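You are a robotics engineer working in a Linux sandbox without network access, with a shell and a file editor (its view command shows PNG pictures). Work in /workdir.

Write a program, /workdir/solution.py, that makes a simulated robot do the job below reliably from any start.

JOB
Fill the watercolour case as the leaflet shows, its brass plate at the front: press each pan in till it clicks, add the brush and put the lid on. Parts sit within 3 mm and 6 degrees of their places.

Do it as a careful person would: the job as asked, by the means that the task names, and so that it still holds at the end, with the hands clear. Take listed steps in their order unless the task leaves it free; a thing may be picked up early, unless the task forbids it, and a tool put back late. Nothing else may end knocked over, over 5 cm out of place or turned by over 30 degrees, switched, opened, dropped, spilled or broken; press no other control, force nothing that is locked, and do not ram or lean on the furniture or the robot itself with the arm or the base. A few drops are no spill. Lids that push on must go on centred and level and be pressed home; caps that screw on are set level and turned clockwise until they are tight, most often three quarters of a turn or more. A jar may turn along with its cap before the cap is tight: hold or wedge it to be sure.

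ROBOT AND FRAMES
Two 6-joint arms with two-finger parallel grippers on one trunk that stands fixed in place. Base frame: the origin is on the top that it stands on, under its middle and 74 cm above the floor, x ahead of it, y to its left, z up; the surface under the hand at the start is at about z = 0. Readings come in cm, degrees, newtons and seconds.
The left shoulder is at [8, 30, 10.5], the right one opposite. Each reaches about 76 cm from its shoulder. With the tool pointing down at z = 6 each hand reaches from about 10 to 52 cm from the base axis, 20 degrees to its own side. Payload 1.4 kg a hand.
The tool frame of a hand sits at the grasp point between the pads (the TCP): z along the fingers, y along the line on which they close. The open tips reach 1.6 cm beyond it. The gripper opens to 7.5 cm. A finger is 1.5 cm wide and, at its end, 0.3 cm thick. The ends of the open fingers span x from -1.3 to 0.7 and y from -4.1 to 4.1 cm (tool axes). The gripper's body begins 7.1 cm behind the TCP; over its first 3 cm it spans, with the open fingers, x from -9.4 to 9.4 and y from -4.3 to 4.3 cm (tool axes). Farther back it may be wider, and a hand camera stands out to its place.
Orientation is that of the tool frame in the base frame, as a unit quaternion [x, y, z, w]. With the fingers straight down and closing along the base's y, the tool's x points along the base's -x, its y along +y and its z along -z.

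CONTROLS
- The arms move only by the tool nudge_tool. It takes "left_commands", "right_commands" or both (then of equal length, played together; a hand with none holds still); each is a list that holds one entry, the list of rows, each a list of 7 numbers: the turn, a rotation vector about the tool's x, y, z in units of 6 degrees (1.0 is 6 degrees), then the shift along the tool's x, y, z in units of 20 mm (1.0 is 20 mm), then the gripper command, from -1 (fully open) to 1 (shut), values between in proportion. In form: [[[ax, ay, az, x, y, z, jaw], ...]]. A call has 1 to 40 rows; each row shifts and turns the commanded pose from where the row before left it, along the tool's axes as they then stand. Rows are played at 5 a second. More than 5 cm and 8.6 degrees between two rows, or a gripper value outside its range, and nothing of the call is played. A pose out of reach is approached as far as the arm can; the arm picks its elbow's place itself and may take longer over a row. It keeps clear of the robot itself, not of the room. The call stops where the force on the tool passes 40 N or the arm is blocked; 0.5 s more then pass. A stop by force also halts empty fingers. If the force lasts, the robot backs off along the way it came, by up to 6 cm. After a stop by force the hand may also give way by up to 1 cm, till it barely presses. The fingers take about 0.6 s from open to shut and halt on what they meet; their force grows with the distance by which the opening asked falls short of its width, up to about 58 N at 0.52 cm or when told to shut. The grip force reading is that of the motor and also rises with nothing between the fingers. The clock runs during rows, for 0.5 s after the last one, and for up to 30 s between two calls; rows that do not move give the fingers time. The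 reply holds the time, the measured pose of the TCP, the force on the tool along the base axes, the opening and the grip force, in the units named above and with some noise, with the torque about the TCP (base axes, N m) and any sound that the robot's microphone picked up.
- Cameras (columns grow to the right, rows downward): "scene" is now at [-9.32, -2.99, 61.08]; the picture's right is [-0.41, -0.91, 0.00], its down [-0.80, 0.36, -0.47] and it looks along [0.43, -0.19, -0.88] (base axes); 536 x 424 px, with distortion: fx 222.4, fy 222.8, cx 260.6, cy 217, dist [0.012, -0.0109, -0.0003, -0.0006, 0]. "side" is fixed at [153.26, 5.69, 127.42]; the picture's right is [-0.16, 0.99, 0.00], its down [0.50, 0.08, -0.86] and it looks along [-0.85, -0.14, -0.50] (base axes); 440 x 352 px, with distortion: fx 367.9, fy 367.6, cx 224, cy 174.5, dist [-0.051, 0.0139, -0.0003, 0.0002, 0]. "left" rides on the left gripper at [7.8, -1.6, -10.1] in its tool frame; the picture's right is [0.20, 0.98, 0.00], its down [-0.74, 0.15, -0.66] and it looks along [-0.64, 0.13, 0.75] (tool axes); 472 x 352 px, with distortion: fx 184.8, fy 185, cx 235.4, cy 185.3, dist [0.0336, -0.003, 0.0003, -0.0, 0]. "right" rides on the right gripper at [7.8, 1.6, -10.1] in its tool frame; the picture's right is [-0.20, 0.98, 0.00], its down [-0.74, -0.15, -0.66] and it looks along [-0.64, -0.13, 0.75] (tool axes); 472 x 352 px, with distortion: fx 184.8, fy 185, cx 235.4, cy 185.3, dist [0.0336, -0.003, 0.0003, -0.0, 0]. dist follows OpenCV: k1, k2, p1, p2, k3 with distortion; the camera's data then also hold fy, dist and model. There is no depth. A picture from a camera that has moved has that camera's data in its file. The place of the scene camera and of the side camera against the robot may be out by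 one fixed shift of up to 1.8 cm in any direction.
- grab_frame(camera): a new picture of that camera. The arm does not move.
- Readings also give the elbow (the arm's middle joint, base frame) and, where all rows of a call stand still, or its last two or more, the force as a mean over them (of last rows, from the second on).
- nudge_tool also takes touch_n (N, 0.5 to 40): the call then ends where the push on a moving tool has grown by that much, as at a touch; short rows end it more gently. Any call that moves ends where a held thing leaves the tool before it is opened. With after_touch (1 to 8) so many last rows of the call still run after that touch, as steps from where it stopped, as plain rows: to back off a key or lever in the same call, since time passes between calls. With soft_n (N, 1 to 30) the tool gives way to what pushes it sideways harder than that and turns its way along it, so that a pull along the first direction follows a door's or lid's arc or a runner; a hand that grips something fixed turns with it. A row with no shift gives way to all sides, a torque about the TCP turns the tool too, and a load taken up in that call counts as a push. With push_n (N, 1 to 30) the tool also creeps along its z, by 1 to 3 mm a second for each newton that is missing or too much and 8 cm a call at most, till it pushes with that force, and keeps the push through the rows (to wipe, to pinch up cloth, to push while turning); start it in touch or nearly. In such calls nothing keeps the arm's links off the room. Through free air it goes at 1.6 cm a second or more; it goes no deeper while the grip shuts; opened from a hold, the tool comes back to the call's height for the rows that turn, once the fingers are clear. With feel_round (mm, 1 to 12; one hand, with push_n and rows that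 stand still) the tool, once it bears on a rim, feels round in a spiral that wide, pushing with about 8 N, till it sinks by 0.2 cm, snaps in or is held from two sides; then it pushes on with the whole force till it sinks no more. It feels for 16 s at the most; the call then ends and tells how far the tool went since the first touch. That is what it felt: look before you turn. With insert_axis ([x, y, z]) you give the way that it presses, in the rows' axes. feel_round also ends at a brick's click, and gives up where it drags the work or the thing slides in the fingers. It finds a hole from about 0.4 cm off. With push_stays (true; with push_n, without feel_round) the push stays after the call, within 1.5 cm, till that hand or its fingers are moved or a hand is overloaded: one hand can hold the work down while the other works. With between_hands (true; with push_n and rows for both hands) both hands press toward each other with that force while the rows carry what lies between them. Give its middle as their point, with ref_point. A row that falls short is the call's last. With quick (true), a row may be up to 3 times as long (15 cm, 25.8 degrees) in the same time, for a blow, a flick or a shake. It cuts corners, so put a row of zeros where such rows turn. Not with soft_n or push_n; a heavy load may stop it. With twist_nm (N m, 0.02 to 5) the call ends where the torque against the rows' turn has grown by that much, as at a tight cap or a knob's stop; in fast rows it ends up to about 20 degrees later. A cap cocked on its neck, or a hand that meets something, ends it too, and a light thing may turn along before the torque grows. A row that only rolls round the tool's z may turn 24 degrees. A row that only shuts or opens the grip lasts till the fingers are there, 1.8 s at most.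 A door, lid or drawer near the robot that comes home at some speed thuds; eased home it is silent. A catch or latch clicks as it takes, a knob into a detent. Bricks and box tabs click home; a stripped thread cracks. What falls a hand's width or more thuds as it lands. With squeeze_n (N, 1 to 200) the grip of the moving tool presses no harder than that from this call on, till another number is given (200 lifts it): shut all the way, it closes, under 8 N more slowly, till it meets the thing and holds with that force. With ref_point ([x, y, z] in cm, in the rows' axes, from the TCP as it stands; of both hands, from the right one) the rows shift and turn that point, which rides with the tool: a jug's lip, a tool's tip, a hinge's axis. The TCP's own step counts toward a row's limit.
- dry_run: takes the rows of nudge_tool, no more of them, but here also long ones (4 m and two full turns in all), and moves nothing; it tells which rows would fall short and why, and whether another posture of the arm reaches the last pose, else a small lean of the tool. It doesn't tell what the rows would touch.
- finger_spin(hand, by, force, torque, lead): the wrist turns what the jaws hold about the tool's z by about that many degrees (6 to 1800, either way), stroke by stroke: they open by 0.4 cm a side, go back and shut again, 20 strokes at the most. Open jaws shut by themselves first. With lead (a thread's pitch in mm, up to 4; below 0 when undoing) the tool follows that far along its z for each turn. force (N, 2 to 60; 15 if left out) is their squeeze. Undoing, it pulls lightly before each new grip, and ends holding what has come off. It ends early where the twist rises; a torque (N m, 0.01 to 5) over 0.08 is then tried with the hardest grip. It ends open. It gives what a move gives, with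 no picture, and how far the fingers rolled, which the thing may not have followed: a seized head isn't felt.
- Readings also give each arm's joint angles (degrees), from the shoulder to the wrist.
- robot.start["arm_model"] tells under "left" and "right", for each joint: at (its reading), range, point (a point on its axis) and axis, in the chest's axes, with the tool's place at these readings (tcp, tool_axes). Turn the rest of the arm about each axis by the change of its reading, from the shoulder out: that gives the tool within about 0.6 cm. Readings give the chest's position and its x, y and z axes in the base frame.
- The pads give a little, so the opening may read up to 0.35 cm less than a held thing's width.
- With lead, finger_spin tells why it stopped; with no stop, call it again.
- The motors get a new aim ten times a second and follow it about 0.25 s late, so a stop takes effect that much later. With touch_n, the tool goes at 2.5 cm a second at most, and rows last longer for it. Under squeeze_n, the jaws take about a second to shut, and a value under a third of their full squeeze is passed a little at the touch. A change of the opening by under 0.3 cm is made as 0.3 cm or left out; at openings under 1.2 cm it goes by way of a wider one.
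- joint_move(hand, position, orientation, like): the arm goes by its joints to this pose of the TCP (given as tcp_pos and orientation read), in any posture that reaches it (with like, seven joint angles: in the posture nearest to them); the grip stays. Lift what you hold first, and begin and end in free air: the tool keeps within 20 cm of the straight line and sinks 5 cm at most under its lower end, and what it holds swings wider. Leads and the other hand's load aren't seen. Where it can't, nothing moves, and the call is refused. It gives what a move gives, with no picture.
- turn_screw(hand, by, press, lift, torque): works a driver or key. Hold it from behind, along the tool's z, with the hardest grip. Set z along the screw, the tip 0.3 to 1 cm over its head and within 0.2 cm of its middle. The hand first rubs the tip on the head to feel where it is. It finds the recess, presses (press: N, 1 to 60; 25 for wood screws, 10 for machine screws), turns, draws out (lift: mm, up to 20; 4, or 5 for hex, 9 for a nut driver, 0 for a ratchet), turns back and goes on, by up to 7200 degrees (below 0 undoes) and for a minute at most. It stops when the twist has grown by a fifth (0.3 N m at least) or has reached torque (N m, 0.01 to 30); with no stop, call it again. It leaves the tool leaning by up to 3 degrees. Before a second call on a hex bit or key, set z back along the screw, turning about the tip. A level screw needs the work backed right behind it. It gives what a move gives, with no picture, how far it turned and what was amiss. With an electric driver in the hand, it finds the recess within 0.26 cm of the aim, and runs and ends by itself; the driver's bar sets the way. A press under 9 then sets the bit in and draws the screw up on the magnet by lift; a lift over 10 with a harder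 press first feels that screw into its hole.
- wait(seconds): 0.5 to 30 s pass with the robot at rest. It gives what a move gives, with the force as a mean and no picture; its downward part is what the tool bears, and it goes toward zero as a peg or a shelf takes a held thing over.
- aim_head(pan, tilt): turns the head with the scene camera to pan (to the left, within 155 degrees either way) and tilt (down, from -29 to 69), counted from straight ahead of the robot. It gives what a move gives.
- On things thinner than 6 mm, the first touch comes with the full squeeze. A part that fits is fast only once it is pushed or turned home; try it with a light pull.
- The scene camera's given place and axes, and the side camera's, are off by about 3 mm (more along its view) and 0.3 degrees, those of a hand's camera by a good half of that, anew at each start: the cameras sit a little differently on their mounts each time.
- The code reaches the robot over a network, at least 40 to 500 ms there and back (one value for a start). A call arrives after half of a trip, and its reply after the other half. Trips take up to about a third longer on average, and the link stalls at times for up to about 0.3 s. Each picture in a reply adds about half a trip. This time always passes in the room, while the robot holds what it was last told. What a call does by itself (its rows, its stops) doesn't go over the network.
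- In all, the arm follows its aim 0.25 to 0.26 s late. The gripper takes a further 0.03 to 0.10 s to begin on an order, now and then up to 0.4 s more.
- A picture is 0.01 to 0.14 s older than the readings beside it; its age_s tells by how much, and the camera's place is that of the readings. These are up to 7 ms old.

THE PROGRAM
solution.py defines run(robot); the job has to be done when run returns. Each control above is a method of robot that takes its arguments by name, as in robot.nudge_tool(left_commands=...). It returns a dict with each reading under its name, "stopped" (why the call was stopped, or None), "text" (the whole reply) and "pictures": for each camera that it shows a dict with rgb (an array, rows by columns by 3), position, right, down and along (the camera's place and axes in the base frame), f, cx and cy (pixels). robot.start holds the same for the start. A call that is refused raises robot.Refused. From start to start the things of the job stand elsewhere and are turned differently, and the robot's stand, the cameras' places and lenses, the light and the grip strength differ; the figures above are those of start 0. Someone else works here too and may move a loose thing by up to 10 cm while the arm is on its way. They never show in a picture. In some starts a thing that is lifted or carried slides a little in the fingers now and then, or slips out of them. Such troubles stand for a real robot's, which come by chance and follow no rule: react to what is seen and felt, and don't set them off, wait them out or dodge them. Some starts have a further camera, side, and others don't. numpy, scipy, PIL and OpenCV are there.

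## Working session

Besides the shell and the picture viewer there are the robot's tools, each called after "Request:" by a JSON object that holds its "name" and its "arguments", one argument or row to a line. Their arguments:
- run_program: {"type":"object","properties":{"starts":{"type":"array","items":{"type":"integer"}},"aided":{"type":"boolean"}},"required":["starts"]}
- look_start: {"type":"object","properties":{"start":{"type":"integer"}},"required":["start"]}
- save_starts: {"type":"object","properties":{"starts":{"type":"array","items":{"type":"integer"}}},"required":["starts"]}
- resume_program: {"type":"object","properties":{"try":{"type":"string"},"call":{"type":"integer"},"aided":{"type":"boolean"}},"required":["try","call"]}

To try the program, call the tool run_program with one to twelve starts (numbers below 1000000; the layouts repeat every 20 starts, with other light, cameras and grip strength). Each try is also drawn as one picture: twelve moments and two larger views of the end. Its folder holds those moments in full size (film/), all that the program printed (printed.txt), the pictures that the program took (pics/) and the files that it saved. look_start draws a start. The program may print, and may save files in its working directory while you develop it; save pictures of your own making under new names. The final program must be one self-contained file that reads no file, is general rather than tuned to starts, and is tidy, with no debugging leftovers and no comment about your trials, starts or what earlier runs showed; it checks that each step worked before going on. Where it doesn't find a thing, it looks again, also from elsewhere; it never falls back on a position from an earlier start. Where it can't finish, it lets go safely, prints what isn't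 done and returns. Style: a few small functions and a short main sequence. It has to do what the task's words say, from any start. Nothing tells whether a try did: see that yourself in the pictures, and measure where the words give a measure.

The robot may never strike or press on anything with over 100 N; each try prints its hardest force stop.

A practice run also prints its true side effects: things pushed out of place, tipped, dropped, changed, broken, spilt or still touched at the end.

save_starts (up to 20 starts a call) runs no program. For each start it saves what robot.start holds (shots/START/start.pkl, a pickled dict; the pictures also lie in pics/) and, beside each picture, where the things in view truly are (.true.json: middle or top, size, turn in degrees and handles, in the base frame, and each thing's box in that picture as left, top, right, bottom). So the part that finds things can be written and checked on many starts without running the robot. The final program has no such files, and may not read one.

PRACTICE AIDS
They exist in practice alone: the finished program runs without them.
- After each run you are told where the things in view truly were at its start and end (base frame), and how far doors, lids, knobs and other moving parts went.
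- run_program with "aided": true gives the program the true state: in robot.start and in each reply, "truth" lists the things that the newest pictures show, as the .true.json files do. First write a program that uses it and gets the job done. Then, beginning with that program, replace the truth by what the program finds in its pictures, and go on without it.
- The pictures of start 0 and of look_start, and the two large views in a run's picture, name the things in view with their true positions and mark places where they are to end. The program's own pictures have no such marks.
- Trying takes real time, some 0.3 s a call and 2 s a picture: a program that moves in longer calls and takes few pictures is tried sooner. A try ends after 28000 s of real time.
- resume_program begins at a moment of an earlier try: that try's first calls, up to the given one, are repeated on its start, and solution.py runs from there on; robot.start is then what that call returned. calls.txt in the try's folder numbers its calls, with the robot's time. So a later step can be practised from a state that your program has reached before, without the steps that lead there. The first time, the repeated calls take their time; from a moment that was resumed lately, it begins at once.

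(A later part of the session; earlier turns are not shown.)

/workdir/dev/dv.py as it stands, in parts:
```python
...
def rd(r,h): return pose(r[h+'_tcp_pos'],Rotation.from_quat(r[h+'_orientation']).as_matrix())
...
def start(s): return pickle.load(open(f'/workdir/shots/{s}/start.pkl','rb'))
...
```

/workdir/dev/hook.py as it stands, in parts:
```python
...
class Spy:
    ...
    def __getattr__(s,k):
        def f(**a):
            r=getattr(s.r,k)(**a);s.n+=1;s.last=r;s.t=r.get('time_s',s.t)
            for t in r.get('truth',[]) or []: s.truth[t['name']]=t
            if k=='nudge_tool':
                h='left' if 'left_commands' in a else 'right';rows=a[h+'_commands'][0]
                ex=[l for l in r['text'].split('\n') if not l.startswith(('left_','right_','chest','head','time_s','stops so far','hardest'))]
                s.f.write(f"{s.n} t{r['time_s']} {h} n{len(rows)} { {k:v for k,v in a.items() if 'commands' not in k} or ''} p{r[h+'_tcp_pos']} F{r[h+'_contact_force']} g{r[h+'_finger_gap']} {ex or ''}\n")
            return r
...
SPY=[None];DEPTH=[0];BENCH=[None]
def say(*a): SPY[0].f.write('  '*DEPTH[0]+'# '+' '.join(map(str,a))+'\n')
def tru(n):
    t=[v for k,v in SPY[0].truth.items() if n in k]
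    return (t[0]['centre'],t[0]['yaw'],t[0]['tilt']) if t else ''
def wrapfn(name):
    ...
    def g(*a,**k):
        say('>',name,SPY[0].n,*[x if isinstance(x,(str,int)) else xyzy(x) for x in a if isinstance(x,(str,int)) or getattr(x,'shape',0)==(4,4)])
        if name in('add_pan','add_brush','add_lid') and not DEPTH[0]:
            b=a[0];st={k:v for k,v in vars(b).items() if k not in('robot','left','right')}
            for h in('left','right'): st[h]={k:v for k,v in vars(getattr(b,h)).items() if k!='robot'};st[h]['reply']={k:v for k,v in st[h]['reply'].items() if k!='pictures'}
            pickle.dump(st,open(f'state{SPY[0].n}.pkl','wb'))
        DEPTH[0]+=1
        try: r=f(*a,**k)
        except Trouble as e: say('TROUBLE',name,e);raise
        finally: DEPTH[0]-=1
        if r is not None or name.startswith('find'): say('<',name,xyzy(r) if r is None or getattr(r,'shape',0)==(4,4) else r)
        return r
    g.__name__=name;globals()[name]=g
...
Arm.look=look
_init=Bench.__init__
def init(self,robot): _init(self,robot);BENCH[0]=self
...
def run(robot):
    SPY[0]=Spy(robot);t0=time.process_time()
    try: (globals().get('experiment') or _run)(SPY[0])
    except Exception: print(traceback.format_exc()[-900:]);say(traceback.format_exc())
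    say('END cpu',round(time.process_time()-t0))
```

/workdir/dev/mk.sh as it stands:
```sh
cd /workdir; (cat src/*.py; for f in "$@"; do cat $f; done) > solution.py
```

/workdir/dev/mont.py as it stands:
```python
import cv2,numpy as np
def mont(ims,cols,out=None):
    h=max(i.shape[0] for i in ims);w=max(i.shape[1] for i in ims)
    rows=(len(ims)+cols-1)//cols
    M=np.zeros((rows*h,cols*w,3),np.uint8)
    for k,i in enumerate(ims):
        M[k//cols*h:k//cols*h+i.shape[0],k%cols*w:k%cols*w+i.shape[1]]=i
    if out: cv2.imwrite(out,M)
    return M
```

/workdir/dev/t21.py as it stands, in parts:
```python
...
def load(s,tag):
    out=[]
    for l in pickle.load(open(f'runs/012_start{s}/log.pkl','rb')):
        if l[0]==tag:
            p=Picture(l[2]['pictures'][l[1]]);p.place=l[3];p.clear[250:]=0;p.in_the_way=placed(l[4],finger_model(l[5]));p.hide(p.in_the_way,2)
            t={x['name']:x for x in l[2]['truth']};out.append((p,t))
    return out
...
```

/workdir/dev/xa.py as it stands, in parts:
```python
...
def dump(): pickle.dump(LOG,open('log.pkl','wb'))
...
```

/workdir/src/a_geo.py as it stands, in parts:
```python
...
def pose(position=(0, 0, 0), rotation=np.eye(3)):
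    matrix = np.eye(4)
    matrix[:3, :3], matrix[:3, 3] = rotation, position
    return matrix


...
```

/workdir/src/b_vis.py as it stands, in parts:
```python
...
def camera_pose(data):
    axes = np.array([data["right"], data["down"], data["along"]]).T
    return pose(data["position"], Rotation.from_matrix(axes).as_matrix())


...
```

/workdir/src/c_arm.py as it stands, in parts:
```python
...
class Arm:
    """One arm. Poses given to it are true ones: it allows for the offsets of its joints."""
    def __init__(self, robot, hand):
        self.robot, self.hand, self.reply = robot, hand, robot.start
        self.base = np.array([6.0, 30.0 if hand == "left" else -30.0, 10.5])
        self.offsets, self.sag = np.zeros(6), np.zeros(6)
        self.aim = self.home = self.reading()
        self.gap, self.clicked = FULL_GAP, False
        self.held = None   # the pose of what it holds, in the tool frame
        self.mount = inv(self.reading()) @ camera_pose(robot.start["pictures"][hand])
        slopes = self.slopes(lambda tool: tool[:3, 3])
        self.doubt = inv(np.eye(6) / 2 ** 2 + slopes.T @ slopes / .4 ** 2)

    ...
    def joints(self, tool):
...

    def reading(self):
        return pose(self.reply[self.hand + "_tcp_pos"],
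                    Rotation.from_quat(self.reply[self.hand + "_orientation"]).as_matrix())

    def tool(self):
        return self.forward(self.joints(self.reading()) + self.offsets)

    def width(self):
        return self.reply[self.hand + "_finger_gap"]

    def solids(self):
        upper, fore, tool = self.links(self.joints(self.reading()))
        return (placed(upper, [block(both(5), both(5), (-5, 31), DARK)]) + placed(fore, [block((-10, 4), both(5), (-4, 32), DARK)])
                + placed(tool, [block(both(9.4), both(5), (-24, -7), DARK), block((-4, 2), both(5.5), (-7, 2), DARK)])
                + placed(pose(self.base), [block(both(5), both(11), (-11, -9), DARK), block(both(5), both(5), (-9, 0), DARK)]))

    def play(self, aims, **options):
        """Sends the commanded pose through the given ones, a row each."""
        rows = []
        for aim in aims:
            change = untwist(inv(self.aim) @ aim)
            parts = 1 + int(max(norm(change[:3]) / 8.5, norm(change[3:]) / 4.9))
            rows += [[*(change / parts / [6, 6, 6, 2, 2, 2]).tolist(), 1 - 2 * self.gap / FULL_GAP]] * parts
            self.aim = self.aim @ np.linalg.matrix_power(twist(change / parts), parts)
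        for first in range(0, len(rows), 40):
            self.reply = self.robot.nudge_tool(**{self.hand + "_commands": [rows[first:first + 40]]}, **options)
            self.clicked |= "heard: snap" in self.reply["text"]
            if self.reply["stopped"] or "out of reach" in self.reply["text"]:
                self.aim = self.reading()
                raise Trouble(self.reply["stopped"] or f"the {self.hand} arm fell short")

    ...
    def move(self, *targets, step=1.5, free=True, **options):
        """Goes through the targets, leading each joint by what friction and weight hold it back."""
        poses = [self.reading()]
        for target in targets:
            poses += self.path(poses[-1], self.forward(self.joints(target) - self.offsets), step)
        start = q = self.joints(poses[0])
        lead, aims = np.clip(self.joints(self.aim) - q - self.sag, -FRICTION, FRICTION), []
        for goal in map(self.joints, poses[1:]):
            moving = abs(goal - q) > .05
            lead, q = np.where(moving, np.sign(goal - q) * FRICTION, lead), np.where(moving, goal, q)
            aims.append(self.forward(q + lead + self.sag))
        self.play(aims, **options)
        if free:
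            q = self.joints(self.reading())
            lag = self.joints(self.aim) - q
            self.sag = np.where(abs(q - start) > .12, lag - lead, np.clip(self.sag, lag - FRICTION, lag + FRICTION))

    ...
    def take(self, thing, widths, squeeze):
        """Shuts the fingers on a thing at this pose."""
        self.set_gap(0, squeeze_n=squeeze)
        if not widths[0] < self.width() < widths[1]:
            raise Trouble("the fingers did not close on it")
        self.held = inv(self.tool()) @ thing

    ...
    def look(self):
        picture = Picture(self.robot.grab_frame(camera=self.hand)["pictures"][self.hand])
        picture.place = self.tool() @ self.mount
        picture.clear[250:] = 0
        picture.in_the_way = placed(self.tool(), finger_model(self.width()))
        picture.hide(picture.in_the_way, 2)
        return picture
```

```bash
cd /workdir; cut -c1-170 runs/015_start12/trace.txt | grep -v 'look ' | sed -n '1,400p' | awk '/shift_case/||f{f=1;print}' | head -150
```

```text
# > shift_case 16 [29.00 -27.41 0.00 | -90.0 t0.0]
17 t36.4 right n13  p[27.35, -18.92, 7.55] F[0.4, -0.8, 1.1] g2.96 ["right joints allow a turn about the tool's z of: [110.0, -140.0]"]
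  # fit 15 q0.83 [28.57 -27.15 -0.12 | 11.9 t0.5] d [ 0.43 -0.28  1.44  0.08  0.24 -0.12]
19 t38.2 right n2  p[27.45, -19.01, 6.19] F[0.5, -0.7, 2.3] g2.96 ["right joints allow a turn about the tool's z of: [110.0, -140.0]"]
  # fit 15 q0.82 [28.49 -27.26 -0.07 | 12.4 t0.2] d [-0.08  0.05  0.06 -0.05 -0.02 -0.01]
21 t40.3 right n3  p[27.19, -18.83, 3.75] F[0.2, -0.8, 1.7] g2.96 ["right joints allow a turn about the tool's z of: [110.0, -140.0]"]
22 t41.5 right n1 {'squeeze_n': 200} p[27.21, -18.81, 3.6] F[1.1, -0.6, 2.1] g0.78 ["right joints allow a turn about the tool's z of: [110.0, -140.0]"]
23 t45.7 right n21  p[36.77, -23.11, 6.22] F[0.1, 0.0, -0.8] g0.0 ["right joints allow a turn about the tool's z of: [50.0, -190.0]", 'stopped in row 16 (right hand): the
  # TROUBLE shift_case stopped in row 16 (right hand): the held thing left the tool; the commanded pose is now the measured one
# > let_go 23
24 t47.0 right n1  p[36.83, -23.08, 6.19] F[0.2, 0.8, -0.8] g1.48 ["right joints allow a turn about the tool's z of: [50.0, -190.0]"]
25 t48.2 right n2  p[37.03, -23.06, 8.33] F[0.8, 0.4, -2.2] g1.48 ["right joints allow a turn about the tool's z of: [50.0, -190.0]"]
26 t51.2 right n11  p[26.3, -52.63, 10.93] F[-1.8, 1.3, -1.3] g1.48 ["right joints allow a turn about the tool's z of: [150.0, -90.0]"]
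# find_case  [30.15 -26.68 0.10 | -43.5 t0.3]
# > better_place 27
# < better_place [30.00 -26.68 0.00 | -90.0 t0.0]
# > shift_case 27 [30.00 -26.68 0.00 | -90.0 t0.0]
28 t56.8 right n12  p[36.57, -20.49, 7.92] F[0.1, -1.1, 0.0] g3.0 ["right joints allow a turn about the tool's z of: [60.0, -180.0]"]
  # fit 15 q0.84 [30.01 -26.93 -0.27 | -41.4 t0.3] d [ 0.2  -0.21  2.17  0.07 -0.28 -0.27]
30 t58.6 right n2  p[36.19, -20.55, 6.01] F[2.5, 0.2, 2.3] g3.0 ["right joints allow a turn about the tool's z of: [60.0, -180.0]"]
  # fit 15 q0.85 [29.63 -27.04 -0.02 | -41.4 t0.2] d [-0.07 -0.1   0.18  0.03 -0.06  0.1 ]
32 t60.6 right n3  p[36.07, -20.54, 3.89] F[-0.3, -0.5, 2.3] g3.0 ["right joints allow a turn about the tool's z of: [60.0, -180.0]"]
33 t61.9 right n1 {'squeeze_n': 200} p[36.11, -20.49, 3.8] F[3.8, 0.5, 3.4] g0.78 ["right joints allow a turn about the tool's z of: [60.0, -180.0]"]
34 t66.0 right n15  p[40.34, -27.23, 4.97] F[5.4, -0.5, -7.3] g0.78 ["right joints allow a turn about the tool's z of: [20.0, -220.0]"]
35 t67.5 right n3  p[40.47, -27.19, 4.11] F[8.7, -1.0, 2.0] g0.82 ["right joints allow a turn about the tool's z of: [20.0, -220.0]"]
36 t69.6 right n1  p[40.5, -27.34, 4.08] F[0.1, 0.4, 0.9] g3.0 ["right joints allow a turn about the tool's z of: [30.0, -210.0]"]
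37 t71.3 right n4  p[40.5, -27.18, 8.32] F[-2.2, -0.2, -2.4] g3.0 ["right joints allow a turn about the tool's z of: [20.0, -220.0]"]
38 t74.5 right n12  p[26.69, -52.9, 10.56] F[-0.6, 1.4, -1.5] g3.0 ["right joints allow a turn about the tool's z of: [150.0, -90.0]"]
# find_case  [31.79 -26.84 0.21 | -91.8 t0.6]
# case [31.79 -26.84 0.00 | -91.8 t0.0] ([32.1, -27.3, 1.9], -91.0, 0)
# > add_brush 39
  # > take_brush 39
40 t78.9 right n6  p[30.54, -63.18, 12.37] F[-3.1, 4.3, -1.2] g3.51 ["right joints allow a turn about the tool's z of: [120.0, -120.0]"]
    # find_brush  [33.76 -67.55 2.15 | 9.6 t0.3]
42 t81.7 right n6  p[26.58, -52.66, 10.42] F[3.7, -5.3, 1.6] g3.51 ["right joints allow a turn about the tool's z of: [150.0, -90.0]"]
    # find_case  [31.81 -26.85 0.17 | -91.8 t0.6]
44 t86.6 right n7  p[34.78, -68.32, 8.75] F[4.2, -3.9, 1.7] g3.51 ["right joints allow a turn about the tool's z of: [40.0, -50.0]"]
    # fit 5 q0.91 [33.80 -67.80 2.36 | 9.0 t0.2] d [-0.    0.07 -0.53  0.   -0.26  0.2 ]
46 t88.4 right n2  p[35.46, -69.66, 5.86] F[-5.6, 7.0, -3.6] g3.51 ["right joints allow a turn about the tool's z of: [0.0, -60.0]"]
    # fit 5 q0.90 [33.25 -67.54 2.38 | 9.1 t0.4] d [ 0.    0.57  0.06 -0.5   0.35  0.03]
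48 t90.2 right n2  p[33.64, -67.9, 5.15] F[7.0, -7.1, 1.1] g3.51 ["right joints allow a turn about the tool's z of: [10.0, -50.0]"]
    # fit 5 q0.85 [34.13 -67.80 2.61 | 9.0 t0.3] d [-0.   -0.68 -0.12  0.83 -0.39  0.23]
50 t92.0 right n2  p[34.59, -68.43, 4.74] F[-3.4, 4.7, -1.2] g3.51 ["right joints allow a turn about the tool's z of: [20.0, -60.0]"]
51 t93.0 right n1  p[34.9, -68.48, 3.79] F[3.9, -3.9, 2.6] g3.51 ["right joints allow a turn about the tool's z of: [30.0, -60.0]"]
52 t94.1 right n1  p[35.03, -68.76, 3.89] F[-0.3, 0.5, 1.0] g3.51 ["right joints allow a turn about the tool's z of: [20.0, -60.0]"]
53 t95.2 right n1  p[35.07, -68.56, 3.95] F[3.9, -4.1, 0.1] g3.51 ["right joints allow a turn about the tool's z of: [20.0, -60.0]"]
54 t97.5 right n1 {'squeeze_n': 25} p[34.98, -68.33, 4.11] F[-1.2, 2.0, 0.6] g0.97 ["right joints allow a turn about the tool's z of: [20.0, -60.0]"]
55 t99.2 right n4  p[35.25, -68.55, 8.66] F[6.7, -6.8, 1.0] g0.97 ["right joints allow a turn about the tool's z of: [10.0, -60.0]"]
56 t103.4 right n17  p[32.44, -26.93, 6.6] F[-0.8, -0.8, 1.1] g0.97 ["right joints allow a turn about the tool's z of: [20.0, -220.0]"]
  # fit 5 q0.85 [31.40 -26.34 5.43 | -91.9 t1.5] d [-0.    0.54 -0.04 -0.4   0.28 -0.05]
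  # fit 15 q0.92 [31.10 -27.05 -0.01 | -89.6 t0.1] d [ 0.09 -0.05  2.24  0.22 -0.7  -0.01]
58 t105.2 right n2  p[32.04, -27.63, 5.12] F[2.6, 0.1, 1.3] g0.97 ["right joints allow a turn about the tool's z of: [30.0, -220.0]"]
  # fit 5 q0.99 [31.00 -26.84 3.88 | -89.3 t0.3] d [ 0.   -0.15  0.24 -0.2   0.02 -0.04]
  # fit 15 q0.90 [31.10 -27.25 0.18 | -89.7 t0.4] d [-0.   -0.33 -0.11  0.2   0.    0.19]
60 t106.9 right n1  p[32.09, -28.04, 4.81] F[-0.3, 0.9, 0.3] g0.97 ["right joints allow a turn about the tool's z of: [30.0, -220.0]"]
61 t108.4 right n3  p[32.14, -28.04, 4.09] F[0.2, 1.1, 2.9] g0.97 ["right joints allow a turn about the tool's z of: [30.0, -220.0]"]
62 t109.7 right n1  p[32.1, -28.04, 3.96] F[-0.5, 1.0, 2.0] g1.87 ["right joints allow a turn about the tool's z of: [30.0, -220.0]"]
63 t111.3 right n4  p[32.04, -28.04, 8.42] F[-0.7, 1.1, -0.8] g1.87 ["right joints allow a turn about the tool's z of: [30.0, -220.0]"]
64 t115.0 right n14  p[30.25, -27.14, 8.33] F[-0.1, -0.9, -0.9] g1.87 ["right joints allow a turn about the tool's z of: [120.0, -130.0]"]
  # fit 15 q0.79 [31.02 -27.10 -0.08 | -89.5 t0.4] d [-0.36  0.25  0.3  -0.11  0.04 -0.19]
# case ([32.1, -27.3, 1.9], -91.0, 0) brush ([32.2, -27.9, 2.7], 179.0, 90)
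# > add_lid 65
66 t118.5 right n10  p[26.82, -52.78, 10.94] F[-1.8, 3.1, -0.7] g1.87 ["right joints allow a turn about the tool's z of: [150.0, -90.0]"]
  # find_case  [31.79 -26.85 0.17 | -91.9 t0.6]
68 t122.5 right n5  p[33.4, -56.15, 11.68] F[-3.8, 2.6, -1.4] g4.99 ["right joints allow a turn about the tool's z of: [120.0, -120.0]"]
  # find_lid  [32.25 -54.79 0.86 | 9.1 t0.7]
70 t125.7 right n3  p[32.93, -55.6, 7.81] F[5.2, -3.7, 1.3] g4.99 ["right joints allow a turn about the tool's z of: [110.0, -130.0]"]
  # fit 12 q0.94 [32.26 -54.91 0.99 | 8.7 t0.7] d [-0.07 -0.32 -0.36 -0.01 -0.12  0.13]
72 t127.2 right n1  p[33.14, -55.61, 6.89] F[3.8, -3.4, 1.5] g4.99 ["right joints allow a turn about the tool's z of: [110.0, -130.0]"]
  # fit 12 q0.94 [32.33 -54.75 0.92 | 9.2 t0.7] d [-0.22  0.04  0.3   0.09  0.11 -0.01]
74 t129.2 right n3  p[33.21, -55.69, 4.43] F[-0.2, -0.9, 1.1] g4.99 ["right joints allow a turn about the tool's z of: [110.0, -130.0]"]
75 t130.3 right n1  p[33.15, -55.49, 4.04] F[-0.6, -0.5, 1.4] g4.99 ["right joints allow a turn about the tool's z of: [110.0, -130.0]"]
76 t132.1 right n1 {'squeeze_n': 50} p[33.13, -55.5, 4.03] F[0.2, -0.5, 2.9] g2.89 ["right joints allow a turn about the tool's z of: [110.0, -130.0]"]
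77 t133.7 right n3  p[33.14, -55.52, 7.17] F[-1.6, 1.0, -3.6] g2.89 ["right joints allow a turn about the tool's z of: [110.0, -130.0]"]
  # fit 12 q0.93 [32.31 -54.64 3.95 | 9.2 t1.0] d [ 0.35  0.21  0.04  0.    0.04 -0.1 ]
79 t135.4 right n2  p[33.13, -55.51, 8.42] F[-1.1, 0.7, -3.9] g2.89 ["right joints allow a turn about the tool's z of: [110.0, -130.0]"]
80 t138.8 right n13  p[32.92, -26.63, 9.67] F[3.5, 0.0, -1.1] g2.89 ["right joints allow a turn about the tool's z of: [140.0, -100.0]"]
  # fit 12 q0.86 [31.77 -26.64 6.52 | 88.0 t0.7] d [-0.01 -0.13  0.02 -0.02 -0.    0.01]
  # fit 15 q0.68 [31.07 -27.12 -0.02 | -89.5 t0.4] d [-0.43 -0.06  2.36  0.29 -0.71 -0.02]
82 t140.7 right n2  p[32.31, -27.25, 7.71] F[1.4, 0.9, -0.2] g2.89 ["right joints allow a turn about the tool's z of: [150.0, -100.0]"]
  # fit 12 q0.92 [31.18 -27.27 4.62 | 90.2 t0.3] d [-0.12  0.03 -0.01  0.01  0.    0.02]
  # fit 15 q0.65 [31.20 -27.26 -0.03 | -89.9 t0.4] d [-0.19 -0.08 -0.38  0.15  0.01 -0.03]
84 t142.3 right n1  p[32.27, -27.27, 7.36] F[-0.2, 0.3, -0.7] g2.89 ["right joints allow a turn about the tool's z of: [150.0, -100.0]"]
85 t143.3 right n1  p[32.3, -27.23, 7.26] F[-2.5, -1.0, -2.9] g2.89 ["right joints allow a turn about the tool's z of: [150.0, -100.0]"]
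86 t144.4 right n1  p[32.37, -27.18, 7.26] F[-0.8, -0.5, -2.2] g2.89 ["right joints allow a turn about the tool's z of: [150.0, -100.0]"]
87 t146.2 right n5  p[32.73, -27.29, 6.7] F[2.1, 3.7, 6.6] g2.89 ["right joints allow a turn about the tool's z of: [150.0, -100.0]"]
88 t148.1 right n5  p[32.76, -27.26, 6.53] F[0.6, 1.5, 17.3] g2.89 ["right joints allow a turn about the tool's z of: [150.0, -100.0]"]
89 t149.2 right n1  p[32.64, -27.32, 6.75] F[-4.9, -0.2, -1.7] g2.89 ["right joints allow a turn about the tool's z of: [150.0, -100.0]"]
90 t150.5 right n1  p[32.71, -27.39, 6.75] F[-1.6, 1.5, -1.3] g4.99 ["right joints allow a turn about the tool's z of: [150.0, -100.0]"]
91 t151.8 right n2  p[32.78, -27.34, 8.5] F[-0.8, -0.1, -2.5] g4.99 ["right joints allow a turn about the tool's z of: [150.0, -100.0]"]
92 t153.0 right n2  p[32.82, -27.53, 10.93] F[1.5, 1.8, -0.9] g4.99 ["right joints allow a turn about the tool's z of: [150.0, -100.0]"]
# case ([32.1, -27.3, 1.9], -91.0, 0) lid ([32.6, -27.4, 5.3], 88.0, 2)
94 t156.3 right n10  p[26.74, -52.73, 10.72] F[-0.4, 1.3, -0.6] g4.99 ["right joints allow a turn about the tool's z of: [150.0, -90.0]"]
# END cpu 20
```

```bash
cd /workdir; cat > dev/t29.py <<'E'
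from dv import *
import re,glob
for s in(12,4,5):
    st=start(s);m0=inv(rd(st,'right'))@camera_pose(st['pictures']['right']);P={}
    for l in open(f'runs/015_start{s}/trace.txt'):
        m=re.match(r'(\d+) t\S+ right.* p(\[.*?\])',l)
        if m: P[int(m.group(1))]=np.array(eval(m.group(2)))
    out=[]
    for f in sorted(glob.glob(f'runs/015_start{s}/log/*.pkl'),key=lambda f:int(f.split('/')[-1][:-4])):
        n=int(f.split('/')[-1][:-4]);d=pickle.load(open(f,'rb'))
        if n-1 in P: out.append(f"{n}:{((camera_pose(d['data'])@inv(m0))[:3,3]-P[n-1]).round(2)}")
    print(s,*out)
print(d['data'].keys(),d['data']['position'],d['data']['right'])
E
python3 dev/t29.py
```

```text
12 4:[-0.    0.03 -0.  ] 6:[-0.04  0.05 -0.  ] 10:[-0.01  0.04 -0.03] 12:[ 0.02  0.03 -0.02] 18:[-0.04  0.04 -0.02] 20:[-0.    0.06  0.02] 29:[-0.03  0.03 -0.01] 31:[-0.01  0.04 -0.11] 41:[ 0.01  0.03 -0.01] 45:[-0.01  0.05 -0.02] 47:[ 0.14 -0.15  0.22] 49:[-0.2   0.26 -0.3 ] 57:[-0.02  0.02  0.01] 59:[-0.02  0.01 -0.14] 65:[-0.01  0.05  0.01] 69:[-0.01  0.   -0.01] 71:[-0.01  0.02 -0.  ] 73:[ 0.01 -0.01 -0.01] 78:[-0.    0.02 -0.  ] 81:[ 0.02  0.04 -0.  ] 83:[-0.05  0.07  0.  ] 93:[0.01 0.02 0.01]
4 4:[ 0.01  0.02 -0.01] 6:[0.02 0.09 0.01] 10:[-0.03  0.02 -0.02] 15:[-0.03 -0.04 -0.01] 19:[-0.01 -0.01 -0.01] 21:[ 0.   -0.01  0.  ] 23:[ 0.01 -0.02  0.03] 28:[-0.06  0.01  0.  ] 30:[-0.07  0.01 -0.05] 37:[ 0.06 -0.03 -0.06] 41:[ 0.01 -0.02 -0.  ] 43:[ 0.01 -0.03 -0.01] 45:[-0.03 -0.01 -0.01] 49:[-0.02  0.02 -0.03] 51:[ 0.05  0.07 -0.01] 53:[ 0.06  0.03 -0.03] 64:[ 0.02  0.03 -0.01]
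5 4:[ 0.04 -0.01 -0.03] 6:[ 0.07  0.07 -0.01] 10:[-0.07 -0.01 -0.05] 16:[-0.02 -0.02  0.  ] 18:[-0.02 -0.03 -0.1 ] 28:[-0.1  -0.   -0.03] 32:[-0.02  0.   -0.01] 34:[-0.   -0.01 -0.01] 36:[-0.05 -0.01 -0.06] 41:[-0.08  0.05 -0.03] 43:[-0.05  0.05 -0.01] 52:[ 0.   -0.01 -0.01] 56:[-0.04  0.02  0.02] 58:[-0.08 -0.    0.02] 60:[-0.08  0.02 -0.01] 64:[-0.03  0.03 -0.02] 67:[ 0.04 -0.03 -0.  ] 69:[ 0.05 -0.   -0.03] 77:[0.06 0.02 0.  ]
dict_keys(['position', 'right', 'down', 'along', 'f', 'cx', 'cy', 'fy', 'dist', 'model', 'age_s', 'rgb']) [ 22.41 -24.2   20.6 ] [-0.55  0.84  0.04]
```

```bash
cd /workdir; python3 - <<'E'
s=open('src/c_arm.py').read()
s=s.replace('''        self.robot, self.hand, self.reply = robot, hand, robot.start
''','''        self.robot, self.hand = robot, hand
        self.note(robot.start)
''')
s=s.replace('''        self.mount = inv(self.reading()) @''','''        self.mount = self.given_mount = inv(self.reading()) @''')
old=s[s.index('    def reading(self):'):s.index('    def tool(self):')]
s=s.replace(old,'''    def note(self, reply):
        rotation = Rotation.from_quat(reply[self.hand + "_orientation"]).as_matrix()
        self.reading, self.width = pose(reply[self.hand + "_tcp_pos"], rotation), reply[self.hand + "_finger_gap"]

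''')
old=s[s.index('    def width(self):'):s.index('    def solids(self):')]
s=s.replace(old,'')
s=s.replace('''            self.reply = self.robot.nudge_tool''','''            reply = self.robot.nudge_tool''').replace('''            self.clicked |=''','''            self.note(reply)
            self.clicked |=''').replace('self.reply[','reply[')
s=s.replace('''        self.play(aims, **options)
        if free''','''        self.play(aims + aims[-1:] * 2 * free, **options)
        if free''')
s=s.replace('''        picture.place = self.tool() @ self.mount
''','''        self.reading = picture.place @ inv(self.given_mount)
        picture.place = self.tool() @ self.mount
''')
s=s.replace('.reading()','.reading').replace('.width()','.width')
open('src/c_arm.py','w').write(s)
s=open('src/d_job.py').read().replace('.width()','.width');open('src/d_job.py','w').write(s)
s=open('dev/hook.py').read().replace('.width()','.width').replace("""st[h]['reply']={k:v for k,v in st[h]['reply'].items() if k!='pictures'}""","pass").replace("'stops so far',","'stops so far','right joints','left joints',")
s=s.replace('''_init=Bench''','''_move=Arm.move;MOVES=[]
def move(self,*t,**k):
    q0=self.joints(self.reading);a0=self.joints(self.aim);sag=self.sag.copy()
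    try: _move(self,*t,**k)
    finally:
        MOVES.append((SPY[0].n,self.hand,k.get('free',True),q0,a0,self.joints(t[-1])-self.offsets,self.joints(self.aim),self.joints(self.reading),sag))
        say('miss',(self.tool()-t[-1])[:3,3]) if k.get('step',1)<3 else None
Arm.move=move
_init=Bench''').replace("    say('END cpu'","    pickle.dump(MOVES,open('moves.pkl','wb'));say('END cpu'")
s=s.replace('''        finally: DEPTH[0]-=1
''','''        finally: DEPTH[0]-=1
        if name in('add_pan','press_pan_in','put_pan_down'): say('truth',tru([x for x in a if isinstance(x,str)][0]+' w'),tru('watercolour case'))
''')
open('dev/hook.py','w').write(s)
E
sh dev/mk.sh dev/hook.py; python3 -c "import solution"
```

```text
(no output)
```

Request:
{"name": "run_program", "arguments": {
  "starts": [2,10,12,16],
  "aided": true
}}

```text
start 2: the program ran to its end; ended at 183 s after 122 calls; force stops 1, the hardest at 40 N; side effects: pb white is still touched; picture: runs/016_start2/film.png
truly, at the start (base frame, cm): watercolour case middle [35.0, -15.5, 1.9], turned -92.0 degrees; round watercolour brush middle [32.1, -54.5, 2.2], turned -97.0 degrees; clear case lid middle [33.8, -41.9, 2.7], turned -7.0 degrees; teal watercolour pan middle [24.8, 24.2, 1.9], turned -88.0 degrees; red watercolour pan middle [25.1, 18.2, 1.9], turned -88.0 degrees; black watercolour pan middle [26.7, 12.2, 1.9], turned 154.0 degrees; yellow watercolour pan middle [27.6, 6.7, 1.9], turned 86.0 degrees; brown watercolour pan middle [33.3, 24.5, 1.9], turned -88.0 degrees; blue watercolour pan middle [33.6, 18.5, 1.9], turned -88.0 degrees; white watercolour pan middle [33.8, 12.5, 1.9], turned -88.0 degrees; purple watercolour pan middle [34.1, 6.5, 1.9], turned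 -88.0 degrees; orange watercolour pan middle [41.8, 24.9, 1.9], turned -88.0 degrees; grey watercolour pan middle [42.1, 18.9, 1.9], turned -88.0 degrees; green watercolour pan middle [42.3, 12.9, 1.9], turned -88.0 degrees; pink watercolour pan middle [42.6, 6.9, 1.9], turned -88.0 degrees; paint pan board middle [33.7, 15.5, 0.5], turned -88.0 degrees
truly, at the end (base frame, cm): watercolour case middle [35.4, -15.0, 1.9], turned -93.0 degrees; round watercolour brush middle [32.1, -54.5, 2.2], turned -97.0 degrees; clear case lid middle [33.8, -41.9, 2.7], turned -7.0 degrees; teal watercolour pan middle [24.8, 24.2, 1.9], turned -88.0 degrees; red watercolour pan middle [25.1, 18.2, 1.9], turned -88.0 degrees; black watercolour pan middle [26.6, 12.4, 1.9], turned 152.0 degrees; yellow watercolour pan middle [39.6, -9.6, 2.2], turned 86.0 degrees; brown watercolour pan middle [33.3, 24.5, 1.9], turned -88.0 degrees; blue watercolour pan middle [33.6, 18.5, 1.9], turned -88.0 degrees; white watercolour pan middle [26.7, -51.7, 9.2], turned 159.0 degrees; purple watercolour pan middle [34.1, 6.5, 1.9], turned -88.0 degrees; orange watercolour pan middle [39.0, 23.7, 1.9], turned -88.0 degrees; grey watercolour pan middle [42.1, 18.9, 1.9], turned -88.0 degrees; green watercolour pan middle [42.3, 12.9, 1.9], turned -88.0 degrees; pink watercolour pan middle [42.6, 6.9, 1.9], turned -88.0 degrees; lid rest board middle [33.4, -44.7, 1.1], turned -97.0 degrees
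add_pan('white',): stopped in row 1 (right hand): the force on the tool passed its limit at 40 N (the readings are from after the stop); the commanded pose is now the measured one
Not done: there is no free place for the white pan.

start 10: the program ran to its end; ended at 952 s after 606 calls; force stops 1, the hardest at 45 N; side effects: none; picture: runs/016_start10/film.png
truly, at the start (base frame, cm): watercolour case middle [31.8, -16.6, 1.9], turned -94.0 degrees; round watercolour brush middle [30.8, -55.2, 2.2], turned -91.0 degrees; clear case lid middle [30.9, -42.5, 2.7], turned -1.0 degrees; teal watercolour pan middle [25.9, 23.9, 1.9], turned -89.0 degrees; red watercolour pan middle [26.0, 17.9, 1.9], turned -89.0 degrees; black watercolour pan middle [26.1, 11.9, 1.9], turned -89.0 degrees; yellow watercolour pan middle [26.3, 5.9, 1.9], turned -89.0 degrees; brown watercolour pan middle [34.3, 24.1, 1.9], turned -89.0 degrees; blue watercolour pan middle [34.5, 18.1, 1.9], turned -89.0 degrees; white watercolour pan middle [34.6, 12.1, 1.9], turned -89.0 degrees; purple watercolour pan middle [34.8, 6.1, 1.9], turned -89.0 degrees; orange watercolour pan middle [42.8, 24.3, 1.9], turned -89.0 degrees; grey watercolour pan middle [43.0, 18.3, 1.9], turned -89.0 degrees; green watercolour pan middle [43.1, 12.3, 1.9], turned -89.0 degrees; pink watercolour pan middle [43.3, 6.3, 1.9], turned -89.0 degrees; paint pan board middle [34.6, 15.1, 0.5], turned -89.0 degrees
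truly, at the end (base frame, cm): watercolour case middle [31.7, -16.6, 1.9], turned -94.0 degrees; round watercolour brush middle [30.8, -55.1, 2.2], turned -91.0 degrees; clear case lid middle [30.6, -41.8, 2.7], turned -3.0 degrees; teal watercolour pan middle [28.5, -10.6, 2.2], turned -95.0 degrees; red watercolour pan middle [35.5, -18.8, 2.2], turned -94.0 degrees; black watercolour pan middle [27.3, -25.8, 2.2], turned -94.0 degrees; yellow watercolour pan middle [36.0, -11.2, 2.2], turned -95.0 degrees; brown watercolour pan middle [30.9, -53.8, 3.0], turned 179.0 degrees; blue watercolour pan middle [28.7, -6.8, 2.2], turned -95.0 degrees; white watercolour pan middle [36.3, -7.4, 2.2], turned -95.0 degrees; purple watercolour pan middle [34.9, -26.3, 2.2], turned -94.0 degrees; orange watercolour pan middle [35.7, -15.0, 2.2], turned -95.0 degrees; grey watercolour pan middle [27.6, -22.0, 2.2], turned -93.0 degrees; green watercolour pan middle [28.2, -14.4, 2.2], turned -94.0 degrees; pink watercolour pan middle [35.2, -22.6, 2.2], turned -95.0 degrees; lid rest board middle [30.9, -45.2, 1.1], turned -91.0 degrees
add_pan('red',): the red pan did not click
add_brush(): the fingers did not close on it
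Not done: stopped in row 1 (right hand): the force on the tool passed its limit at 45 N (the readings are from after the stop); the commanded pose is now the measured one.

start 12: the program ran to its end; ended at 1030 s after 611 calls; force stops 2, the hardest at 44 N; side effects: pb right is still touched; picture: runs/016_start12/film.png
truly, at the start (base frame, cm): watercolour case middle [28.8, -27.9, 1.9], turned 10.0 degrees; round watercolour brush middle [35.3, -67.1, 2.2], turned -83.0 degrees; clear case lid middle [33.7, -54.6, 2.7], turned 7.0 degrees; teal watercolour pan middle [24.9, 11.3, 1.9], turned -87.0 degrees; red watercolour pan middle [26.8, 5.2, 1.9], turned 25.0 degrees; black watercolour pan middle [25.5, -0.7, 1.9], turned -87.0 degrees; yellow watercolour pan middle [25.9, -6.7, 1.9], turned -87.0 degrees; brown watercolour pan middle [33.4, 11.7, 1.9], turned -87.0 degrees; blue watercolour pan middle [33.7, 5.8, 1.9], turned -87.0 degrees; white watercolour pan middle [34.0, -0.2, 1.9], turned -87.0 degrees; purple watercolour pan middle [34.4, -6.2, 1.9], turned -87.0 degrees; orange watercolour pan middle [42.3, 13.9, 1.9], turned -96.0 degrees; grey watercolour pan middle [42.2, 6.2, 1.9], turned -87.0 degrees; green watercolour pan middle [42.5, 0.2, 1.9], turned -87.0 degrees; pink watercolour pan middle [42.8, -5.8, 1.9], turned -87.0 degrees; watercolour case leaflet middle [61.7, -23.5, 13.3], turned -88.0 degrees
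truly, at the end (base frame, cm): watercolour case middle [31.2, -27.8, 1.9], turned -92.0 degrees; round watercolour brush middle [35.7, -67.4, 2.2], turned -82.0 degrees; clear case lid middle [34.0, -54.9, 2.7], turned 8.0 degrees; teal watercolour pan middle [27.7, -21.9, 2.2], turned -93.0 degrees; red watercolour pan middle [35.0, -29.8, 2.2], turned 88.0 degrees; black watercolour pan middle [27.1, -37.1, 2.2], turned -92.0 degrees; yellow watercolour pan middle [35.3, -22.2, 2.2], turned -93.0 degrees; brown watercolour pan middle [27.4, -29.5, 2.2], turned -92.0 degrees; blue watercolour pan middle [27.8, -18.1, 2.2], turned -92.0 degrees; white watercolour pan middle [35.4, -18.4, 2.2], turned -93.0 degrees; purple watercolour pan middle [34.7, -37.4, 2.2], turned -92.0 degrees; orange watercolour pan middle [35.2, -26.0, 2.2], turned -92.0 degrees; grey watercolour pan middle [35.7, -68.8, 3.0], turned -172.0 degrees; green watercolour pan middle [27.6, -25.7, 2.2], turned -93.0 degrees; pink watercolour pan middle [34.9, -33.6, 2.2], turned -92.0 degrees; lid rest board middle [34.4, -57.7, 1.1], turned -82.0 degrees
add_pan('yellow',): the right arm fell short
add_pan('white',): the white pan did not click
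add_pan('grey',): stopped in row 10 (left hand): the held thing left the tool; the commanded pose is now the measured one
add_brush(): the fingers did not close on it
Not done: stopped in row 1 (right hand): the force on the tool passed its limit at 44 N (the readings are from after the stop); the commanded pose is now the measured one.
   bench.right.rest()
    ~~~~~~~~~~~~~~~~^^
  File "solution.py", line 542, in rest
    self.travel(self.home)
    ~~~~~~~~~~~^^^^^^^^^^^
  File "solution.py", line 537, in travel
    self.move(self.eased(shift(z=min(2, CARRY - 1 - now[2, 3])) @ now), self.raised(now))
    ~~~~~~~~~^^^^^^^^^^^^^^^^^^^^^^^^^^^^^^^^^^^^^^^^^^^^^^^^^^^^^^^^^^^^^^^^^^^^^^^^^^^^
  File "solution.py", line 1057, in move
    try: _move(self,*t,**k)
         ~~~~~^^^^^^^^^^^^^
  File "solution.py", line 516, in move
    self.play(aims + aims[-1:] * 2 * free, **options)
    ~~~~~~~~~^^^^^^^^^^^^^^^^^^^^^^^^^^^^^^^^^^^^^^^^
  File "solution.py", line 491, in play
    raise Trouble(reply["stopped"] or f"the {self.hand} arm fell short")
<run_path>.Trouble: stopped in row 4 (right hand): the force on the tool passed its limit at 40 N (the readings are from after the stop); the commanded pose is now the measured one

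start 16: the program ran to its end; ended at 614 s after 361 calls; force stops 0; side effects: none; picture: runs/016_start16/film.png
truly, at the start (base frame, cm): watercolour case middle [22.9, -20.1, 1.9], turned -98.0 degrees; round watercolour brush middle [18.3, -61.3, 2.2], turned -108.0 degrees; clear case lid middle [22.1, -49.2, 2.7], turned -18.0 degrees; teal watercolour pan middle [16.7, 19.5, 1.9], turned -97.0 degrees; red watercolour pan middle [16.0, 13.6, 1.9], turned -97.0 degrees; black watercolour pan middle [15.3, 7.6, 1.9], turned -97.0 degrees; yellow watercolour pan middle [15.4, 2.3, 1.9], turned 68.0 degrees; brown watercolour pan middle [25.1, 18.5, 1.9], turned -97.0 degrees; blue watercolour pan middle [24.4, 12.5, 1.9], turned -97.0 degrees; white watercolour pan middle [23.7, 6.6, 1.9], turned -97.0 degrees; purple watercolour pan middle [23.0, 0.6, 1.9], turned -97.0 degrees; orange watercolour pan middle [33.6, 17.5, 1.9], turned -97.0 degrees; grey watercolour pan middle [32.9, 11.5, 1.9], turned -97.0 degrees; green watercolour pan middle [32.1, 5.6, 1.9], turned -97.0 degrees; pink watercolour pan middle [31.4, -0.4, 1.9], turned -97.0 degrees; watercolour case leaflet middle [50.7, -20.0, 13.3], turned -90.0 degrees
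truly, at the end (base frame, cm): watercolour case middle [26.1, -21.2, 1.9], turned -76.0 degrees; round watercolour brush middle [18.3, -61.3, 2.2], turned -108.0 degrees; clear case lid middle [22.1, -49.2, 2.7], turned -18.0 degrees; teal watercolour pan middle [16.7, 19.5, 1.9], turned -97.0 degrees; red watercolour pan middle [30.3, -22.1, 2.2], turned -76.0 degrees; black watercolour pan middle [15.3, 7.6, 1.9], turned -97.0 degrees; yellow watercolour pan middle [28.4, -14.7, 2.2], turned 104.0 degrees; brown watercolour pan middle [25.1, 18.5, 1.9], turned -97.0 degrees; blue watercolour pan middle [20.1, -12.9, 2.2], turned -76.0 degrees; white watercolour pan middle [27.5, -11.0, 2.3], turned -75.0 degrees; purple watercolour pan middle [32.2, -29.4, 2.2], turned -75.0 degrees; orange watercolour pan middle [29.4, -18.4, 2.2], turned 104.0 degrees; grey watercolour pan middle [32.9, 11.5, 1.9], turned -97.0 degrees; green watercolour pan middle [22.0, -20.3, 2.2], turned -76.0 degrees; pink watercolour pan middle [31.3, -25.7, 2.2], turned -76.0 degrees; lid rest board middle [21.3, -51.9, 1.1], turned -108.0 degrees
add_pan('teal',): the right arm fell short
add_pan('teal',): the right arm fell short
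add_pan('teal',): the right arm fell short
add_pan('teal',): the right arm fell short
add_pan('teal',): the right arm fell short
add_pan('teal',): the right arm fell short
Not done: the right arm fell short.
```

```bash
cd /workdir; grep -v 'look \|miss' runs/016_start2/trace.txt | cut -c1-150 | awk '/add_pan [0-9]* white/||f{f=1;print}' | tail -42
```

```text
    # fit 4 q0.63 [38.48 -5.63 4.48 | -91.0 t8.8] d [-0.2   0.74  0.13 -0.11  0.04 -0.25]
    # fit 18 q0.93 [34.25 -15.22 0.08 | -92.3 t0.5] d [ 0.44  0.25 -0.44  0.02  0.14  0.14]
96 t146.7 right n3  p[38.84, -4.87, 6.52] F[3.1, 3.4, -0.1] g4.29 
    # fit 4 q0.67 [38.42 -5.79 3.36 | -91.2 t10.6] d [ 0.04  0.72 -0.06  0.02  0.01  0.16]
    # fit 18 q0.90 [34.17 -15.30 0.06 | -92.2 t0.3] d [ 0.07 -0.05 -0.07  0.01 -0.02  0.02]
98 t148.3 right n3  p[39.16, -4.57, 6.57] F[-1.8, -2.3, -0.4] g4.29 
99 t149.6 right n3  p[39.01, -4.67, 5.49] F[-0.1, 0.0, 0.9] g4.29 
100 t150.6 right n2  p[39.11, -4.8, 4.95] F[2.1, 1.8, 3.6] g4.29 
101 t151.9 right n3  p[38.35, -5.21, 4.66] F[5.3, 5.0, 2.8] g4.29 
102 t152.9 right n2  p[38.61, -5.57, 4.5] F[-3.7, -2.4, -2.3] g4.29 
103 t154.4 right n3  p[38.58, -5.31, 4.14] F[-6.4, -5.3, 0.1] g4.29 
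104 t155.6 right n3  p[38.57, -5.14, 4.06] F[0.0, 0.4, 9.5] g4.29 
105 t157.1 right n4  p[38.61, -5.16, 3.99] F[1.4, 2.4, 14.3] g4.29 
106 t158.7 right n5  p[38.65, -5.22, 3.94] F[1.2, 3.6, 17.8] g4.29 
107 t159.6 right n1  p[38.8, -5.08, 4.39] F[-3.2, -3.2, -0.8] g4.29 
  # truth ([39.4, -6.2, 2.9], -95.0, 18) ([35.0, -15.5, 1.9], -92.0, 0)
  # < press_pan_in False
  # > press_pan_in 107 white 1
108 t161.5 right n6  p[38.73, -5.09, 8.11] F[-2.6, -2.6, -0.9] g4.29 
109 t163.1 right n5  p[39.06, -4.81, 8.33] F[3.7, 3.5, 0.5] g4.29 
    # fit 4 q0.64 [37.96 -5.82 5.11 | -93.4 t9.0] d [ 0.13  0.04  0.04 -0.03 -0.03 -0.09]
    # fit 18 q0.92 [34.08 -15.44 -0.03 | -92.0 t0.5] d [-0.64 -0.13  0.19  0.13 -0.03 -0.06]
111 t164.8 right n4  p[38.99, -4.87, 6.37] F[3.5, 3.4, -0.5] g4.29 
    # fit 4 q0.77 [38.03 -5.83 4.14 | -93.5 t19.2] d [ 0.28 10.48  0.04 -0.11 -0.01  0.96]
    # fit 18 q0.92 [34.14 -15.36 -0.04 | -92.1 t0.2] d [ 0.07  0.08  0.02 -0.05 -0.   -0.03]
113 t166.7 right n4  p[39.13, -4.31, 5.14] F[-7.6, -10.1, -3.3] g4.29 
114 t168.0 right n3  p[39.18, -4.29, 4.56] F[-5.5, -5.7, 2.9] g4.29 
115 t169.2 right n3  p[39.13, -4.33, 4.45] F[4.9, 3.6, 6.5] g4.29 
116 t170.7 right n4  p[39.41, -4.83, 4.37] F[2.6, 8.4, 8.4] g4.29 
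117 t171.9 right n3  p[39.24, -5.0, 4.36] F[3.0, 5.1, 6.5] g4.29 
118 t173.6 right n5  p[38.86, -4.99, 4.38] F[-9.8, -11.3, 7.9] g4.29 
119 t175.1 right n4  p[38.83, -4.8, 4.21] F[-16.3, -17.1, 11.1] g4.29 
120 t176.2 right n1  p[39.38, -4.72, 4.59] F[1.8, 1.2, 0.5] g4.29 ['stopped in row 1 (right hand): the force on the tool passed its limit at 40 N (the
    # TROUBLE press_pan_in stopped in row 1 (right hand): the force on the tool passed its limit at 40 N (the readings are from after the stop); the c
  # TROUBLE add_pan stopped in row 1 (right hand): the force on the tool passed its limit at 40 N (the readings are from after the stop); the commande
# > let_go 120 white
  # > put_pan_down 120 white
    # TROUBLE put_pan_down there is no free place for the white pan
  # TROUBLE let_go there is no free place for the white pan
121 t178.0 right n6  p[38.81, -5.23, 7.33] F[3.5, 3.7, 0.6] g4.29 
122 t182.9 right n21  p[26.47, -53.09, 10.9] F[3.1, -2.4, 0.1] g4.29 
# END cpu 14
```

```bash
cd /workdir; grep -v 'look \|miss' runs/016_start10/trace.txt | cut -c1-150 | awk '/add_pan [0-9]* brown/||f{f=1;print}' | awk '/press_pan_in/||f{f=1;print}' | head -36; grep -c snap runs/016_start*/trace.txt; grep 'press_pan_in [TF]' runs/016_start*/trace.txt | sort | uniq -c
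```

```text
  # > press_pan_in 573 brown 1
574 t904.4 right n6  p[34.49, 7.11, 8.84] F[-3.2, -5.7, -2.0] g4.29 
575 t907.3 right n11  p[28.45, -17.22, 7.56] F[1.3, 1.0, 0.6] g4.29 
    # fit 4 q0.82 [28.00 -17.80 5.11 | -94.1 t8.9] d [ 0.03  1.24 -0.07 -0.12  0.02 -0.09]
    # fit 48 q0.86 [31.51 -16.37 0.02 | -93.8 t0.1] d [-0.06  0.12  0.48  0.21 -0.54  0.02]
577 t909.4 right n4  p[27.74, -17.5, 5.66] F[2.7, 1.9, 0.1] g4.29 
    # fit 4 q0.81 [27.33 -18.18 3.25 | -92.9 t9.6] d [ 0.1   0.04 -0.01  0.02  0.01  0.04]
    # fit 48 q0.82 [31.48 -16.22 -0.01 | -93.6 t0.0] d [ 0.07 -0.02  0.2  -0.18 -0.04 -0.02]
579 t911.3 right n3  p[27.7, -17.38, 5.16] F[0.5, -0.4, 1.1] g4.29 
580 t912.7 right n3  p[27.74, -17.52, 4.75] F[-0.1, -0.1, 0.6] g4.29 
581 t913.8 right n2  p[27.68, -17.43, 4.01] F[2.8, 0.3, 4.0] g4.29 
582 t915.2 right n3  p[28.08, -17.11, 3.84] F[-3.9, -2.8, 0.1] g4.29 
583 t916.4 right n2  p[27.89, -16.98, 3.8] F[2.9, 2.0, 3.5] g4.29 
584 t917.5 right n2  p[27.91, -17.32, 3.71] F[1.3, 2.6, 5.4] g4.29 
585 t918.9 right n3  p[27.91, -17.42, 3.53] F[1.9, 1.8, 17.9] g4.29 ['heard: snap']
586 t920.0 right n1  p[27.84, -17.43, 3.62] F[-3.5, -2.6, -3.2] g4.29 
  # truth ([27.9, -18.2, 2.2], -94.0, 0) ([31.8, -16.6, 1.9], -94.0, 0)
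  # < press_pan_in True
587 t921.2 right n1  p[27.67, -17.48, 3.62] F[-3.0, -1.3, 0.5] g5.4 
# truth ([27.9, -18.2, 2.2], -94.0, 0) ([31.8, -16.6, 1.9], -94.0, 0)
# > add_brush 587
  # > take_brush 587
588 t923.2 right n6  p[27.62, -17.55, 7.94] F[0.2, -0.7, -2.2] g4.29 ['heard: pop']
589 t928.5 right n23  p[30.16, -56.08, 11.46] F[-2.7, 2.4, -2.2] g4.29 
    # find_brush  [29.94 -55.54 2.34 | -0.0 t0.5]
591 t931.4 right n7  p[26.48, -52.4, 10.37] F[1.9, -1.7, 0.2] g4.29 
    # find_case  [32.10 -16.21 -0.57 | -94.6 t1.2]
593 t934.4 right n6  p[30.31, -55.87, 7.69] F[-0.1, -0.4, 1.4] g4.29 
    # fit 5 q0.66 [30.37 -55.55 2.36 | -0.2 t0.4] d [ 0.    0.11 -0.15  0.43 -0.    0.02]
595 t936.4 right n4  p[30.71, -55.62, 5.87] F[0.2, -0.5, 0.7] g4.29 
    # fit 5 q0.66 [30.39 -55.52 2.43 | -0.3 t0.1] d [-0.    0.52 -0.1   0.02  0.03  0.06]
597 t938.1 right n3  p[30.68, -55.71, 5.44] F[0.1, 0.6, 6.2] g4.29 
    # fit 5 q0.64 [30.33 -55.60 2.41 | -0.3 t0.3] d [-0.    0.16 -0.07 -0.06 -0.08 -0.02]
599 t940.2 right n5  p[30.63, -55.82, 5.27] F[1.1, -0.5, 17.1] g4.29 
600 t942.0 right n5  p[30.57, -55.92, 5.08] F[0.0, 1.3, 24.5] g4.29 
601 t943.6 right n4  p[30.46, -55.76, 4.48] F[-0.3, 1.8, 31.2] g4.29 
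runs/016_start10/trace.txt:12
runs/016_start12/trace.txt:12
runs/016_start16/trace.txt:8
runs/016_start2/trace.txt:1
      4 runs/016_start10/trace.txt:  # < press_pan_in False
     12 runs/016_start10/trace.txt:  # < press_pan_in True
      6 runs/016_start12/trace.txt:  # < press_pan_in False
     12 runs/016_start12/trace.txt:  # < press_pan_in True
      4 runs/016_start16/trace.txt:  # < press_pan_in False
      8 runs/016_start16/trace.txt:  # < press_pan_in True
      2 runs/016_start2/trace.txt:  # < press_pan_in False
      1 runs/016_start2/trace.txt:  # < press_pan_in True
```

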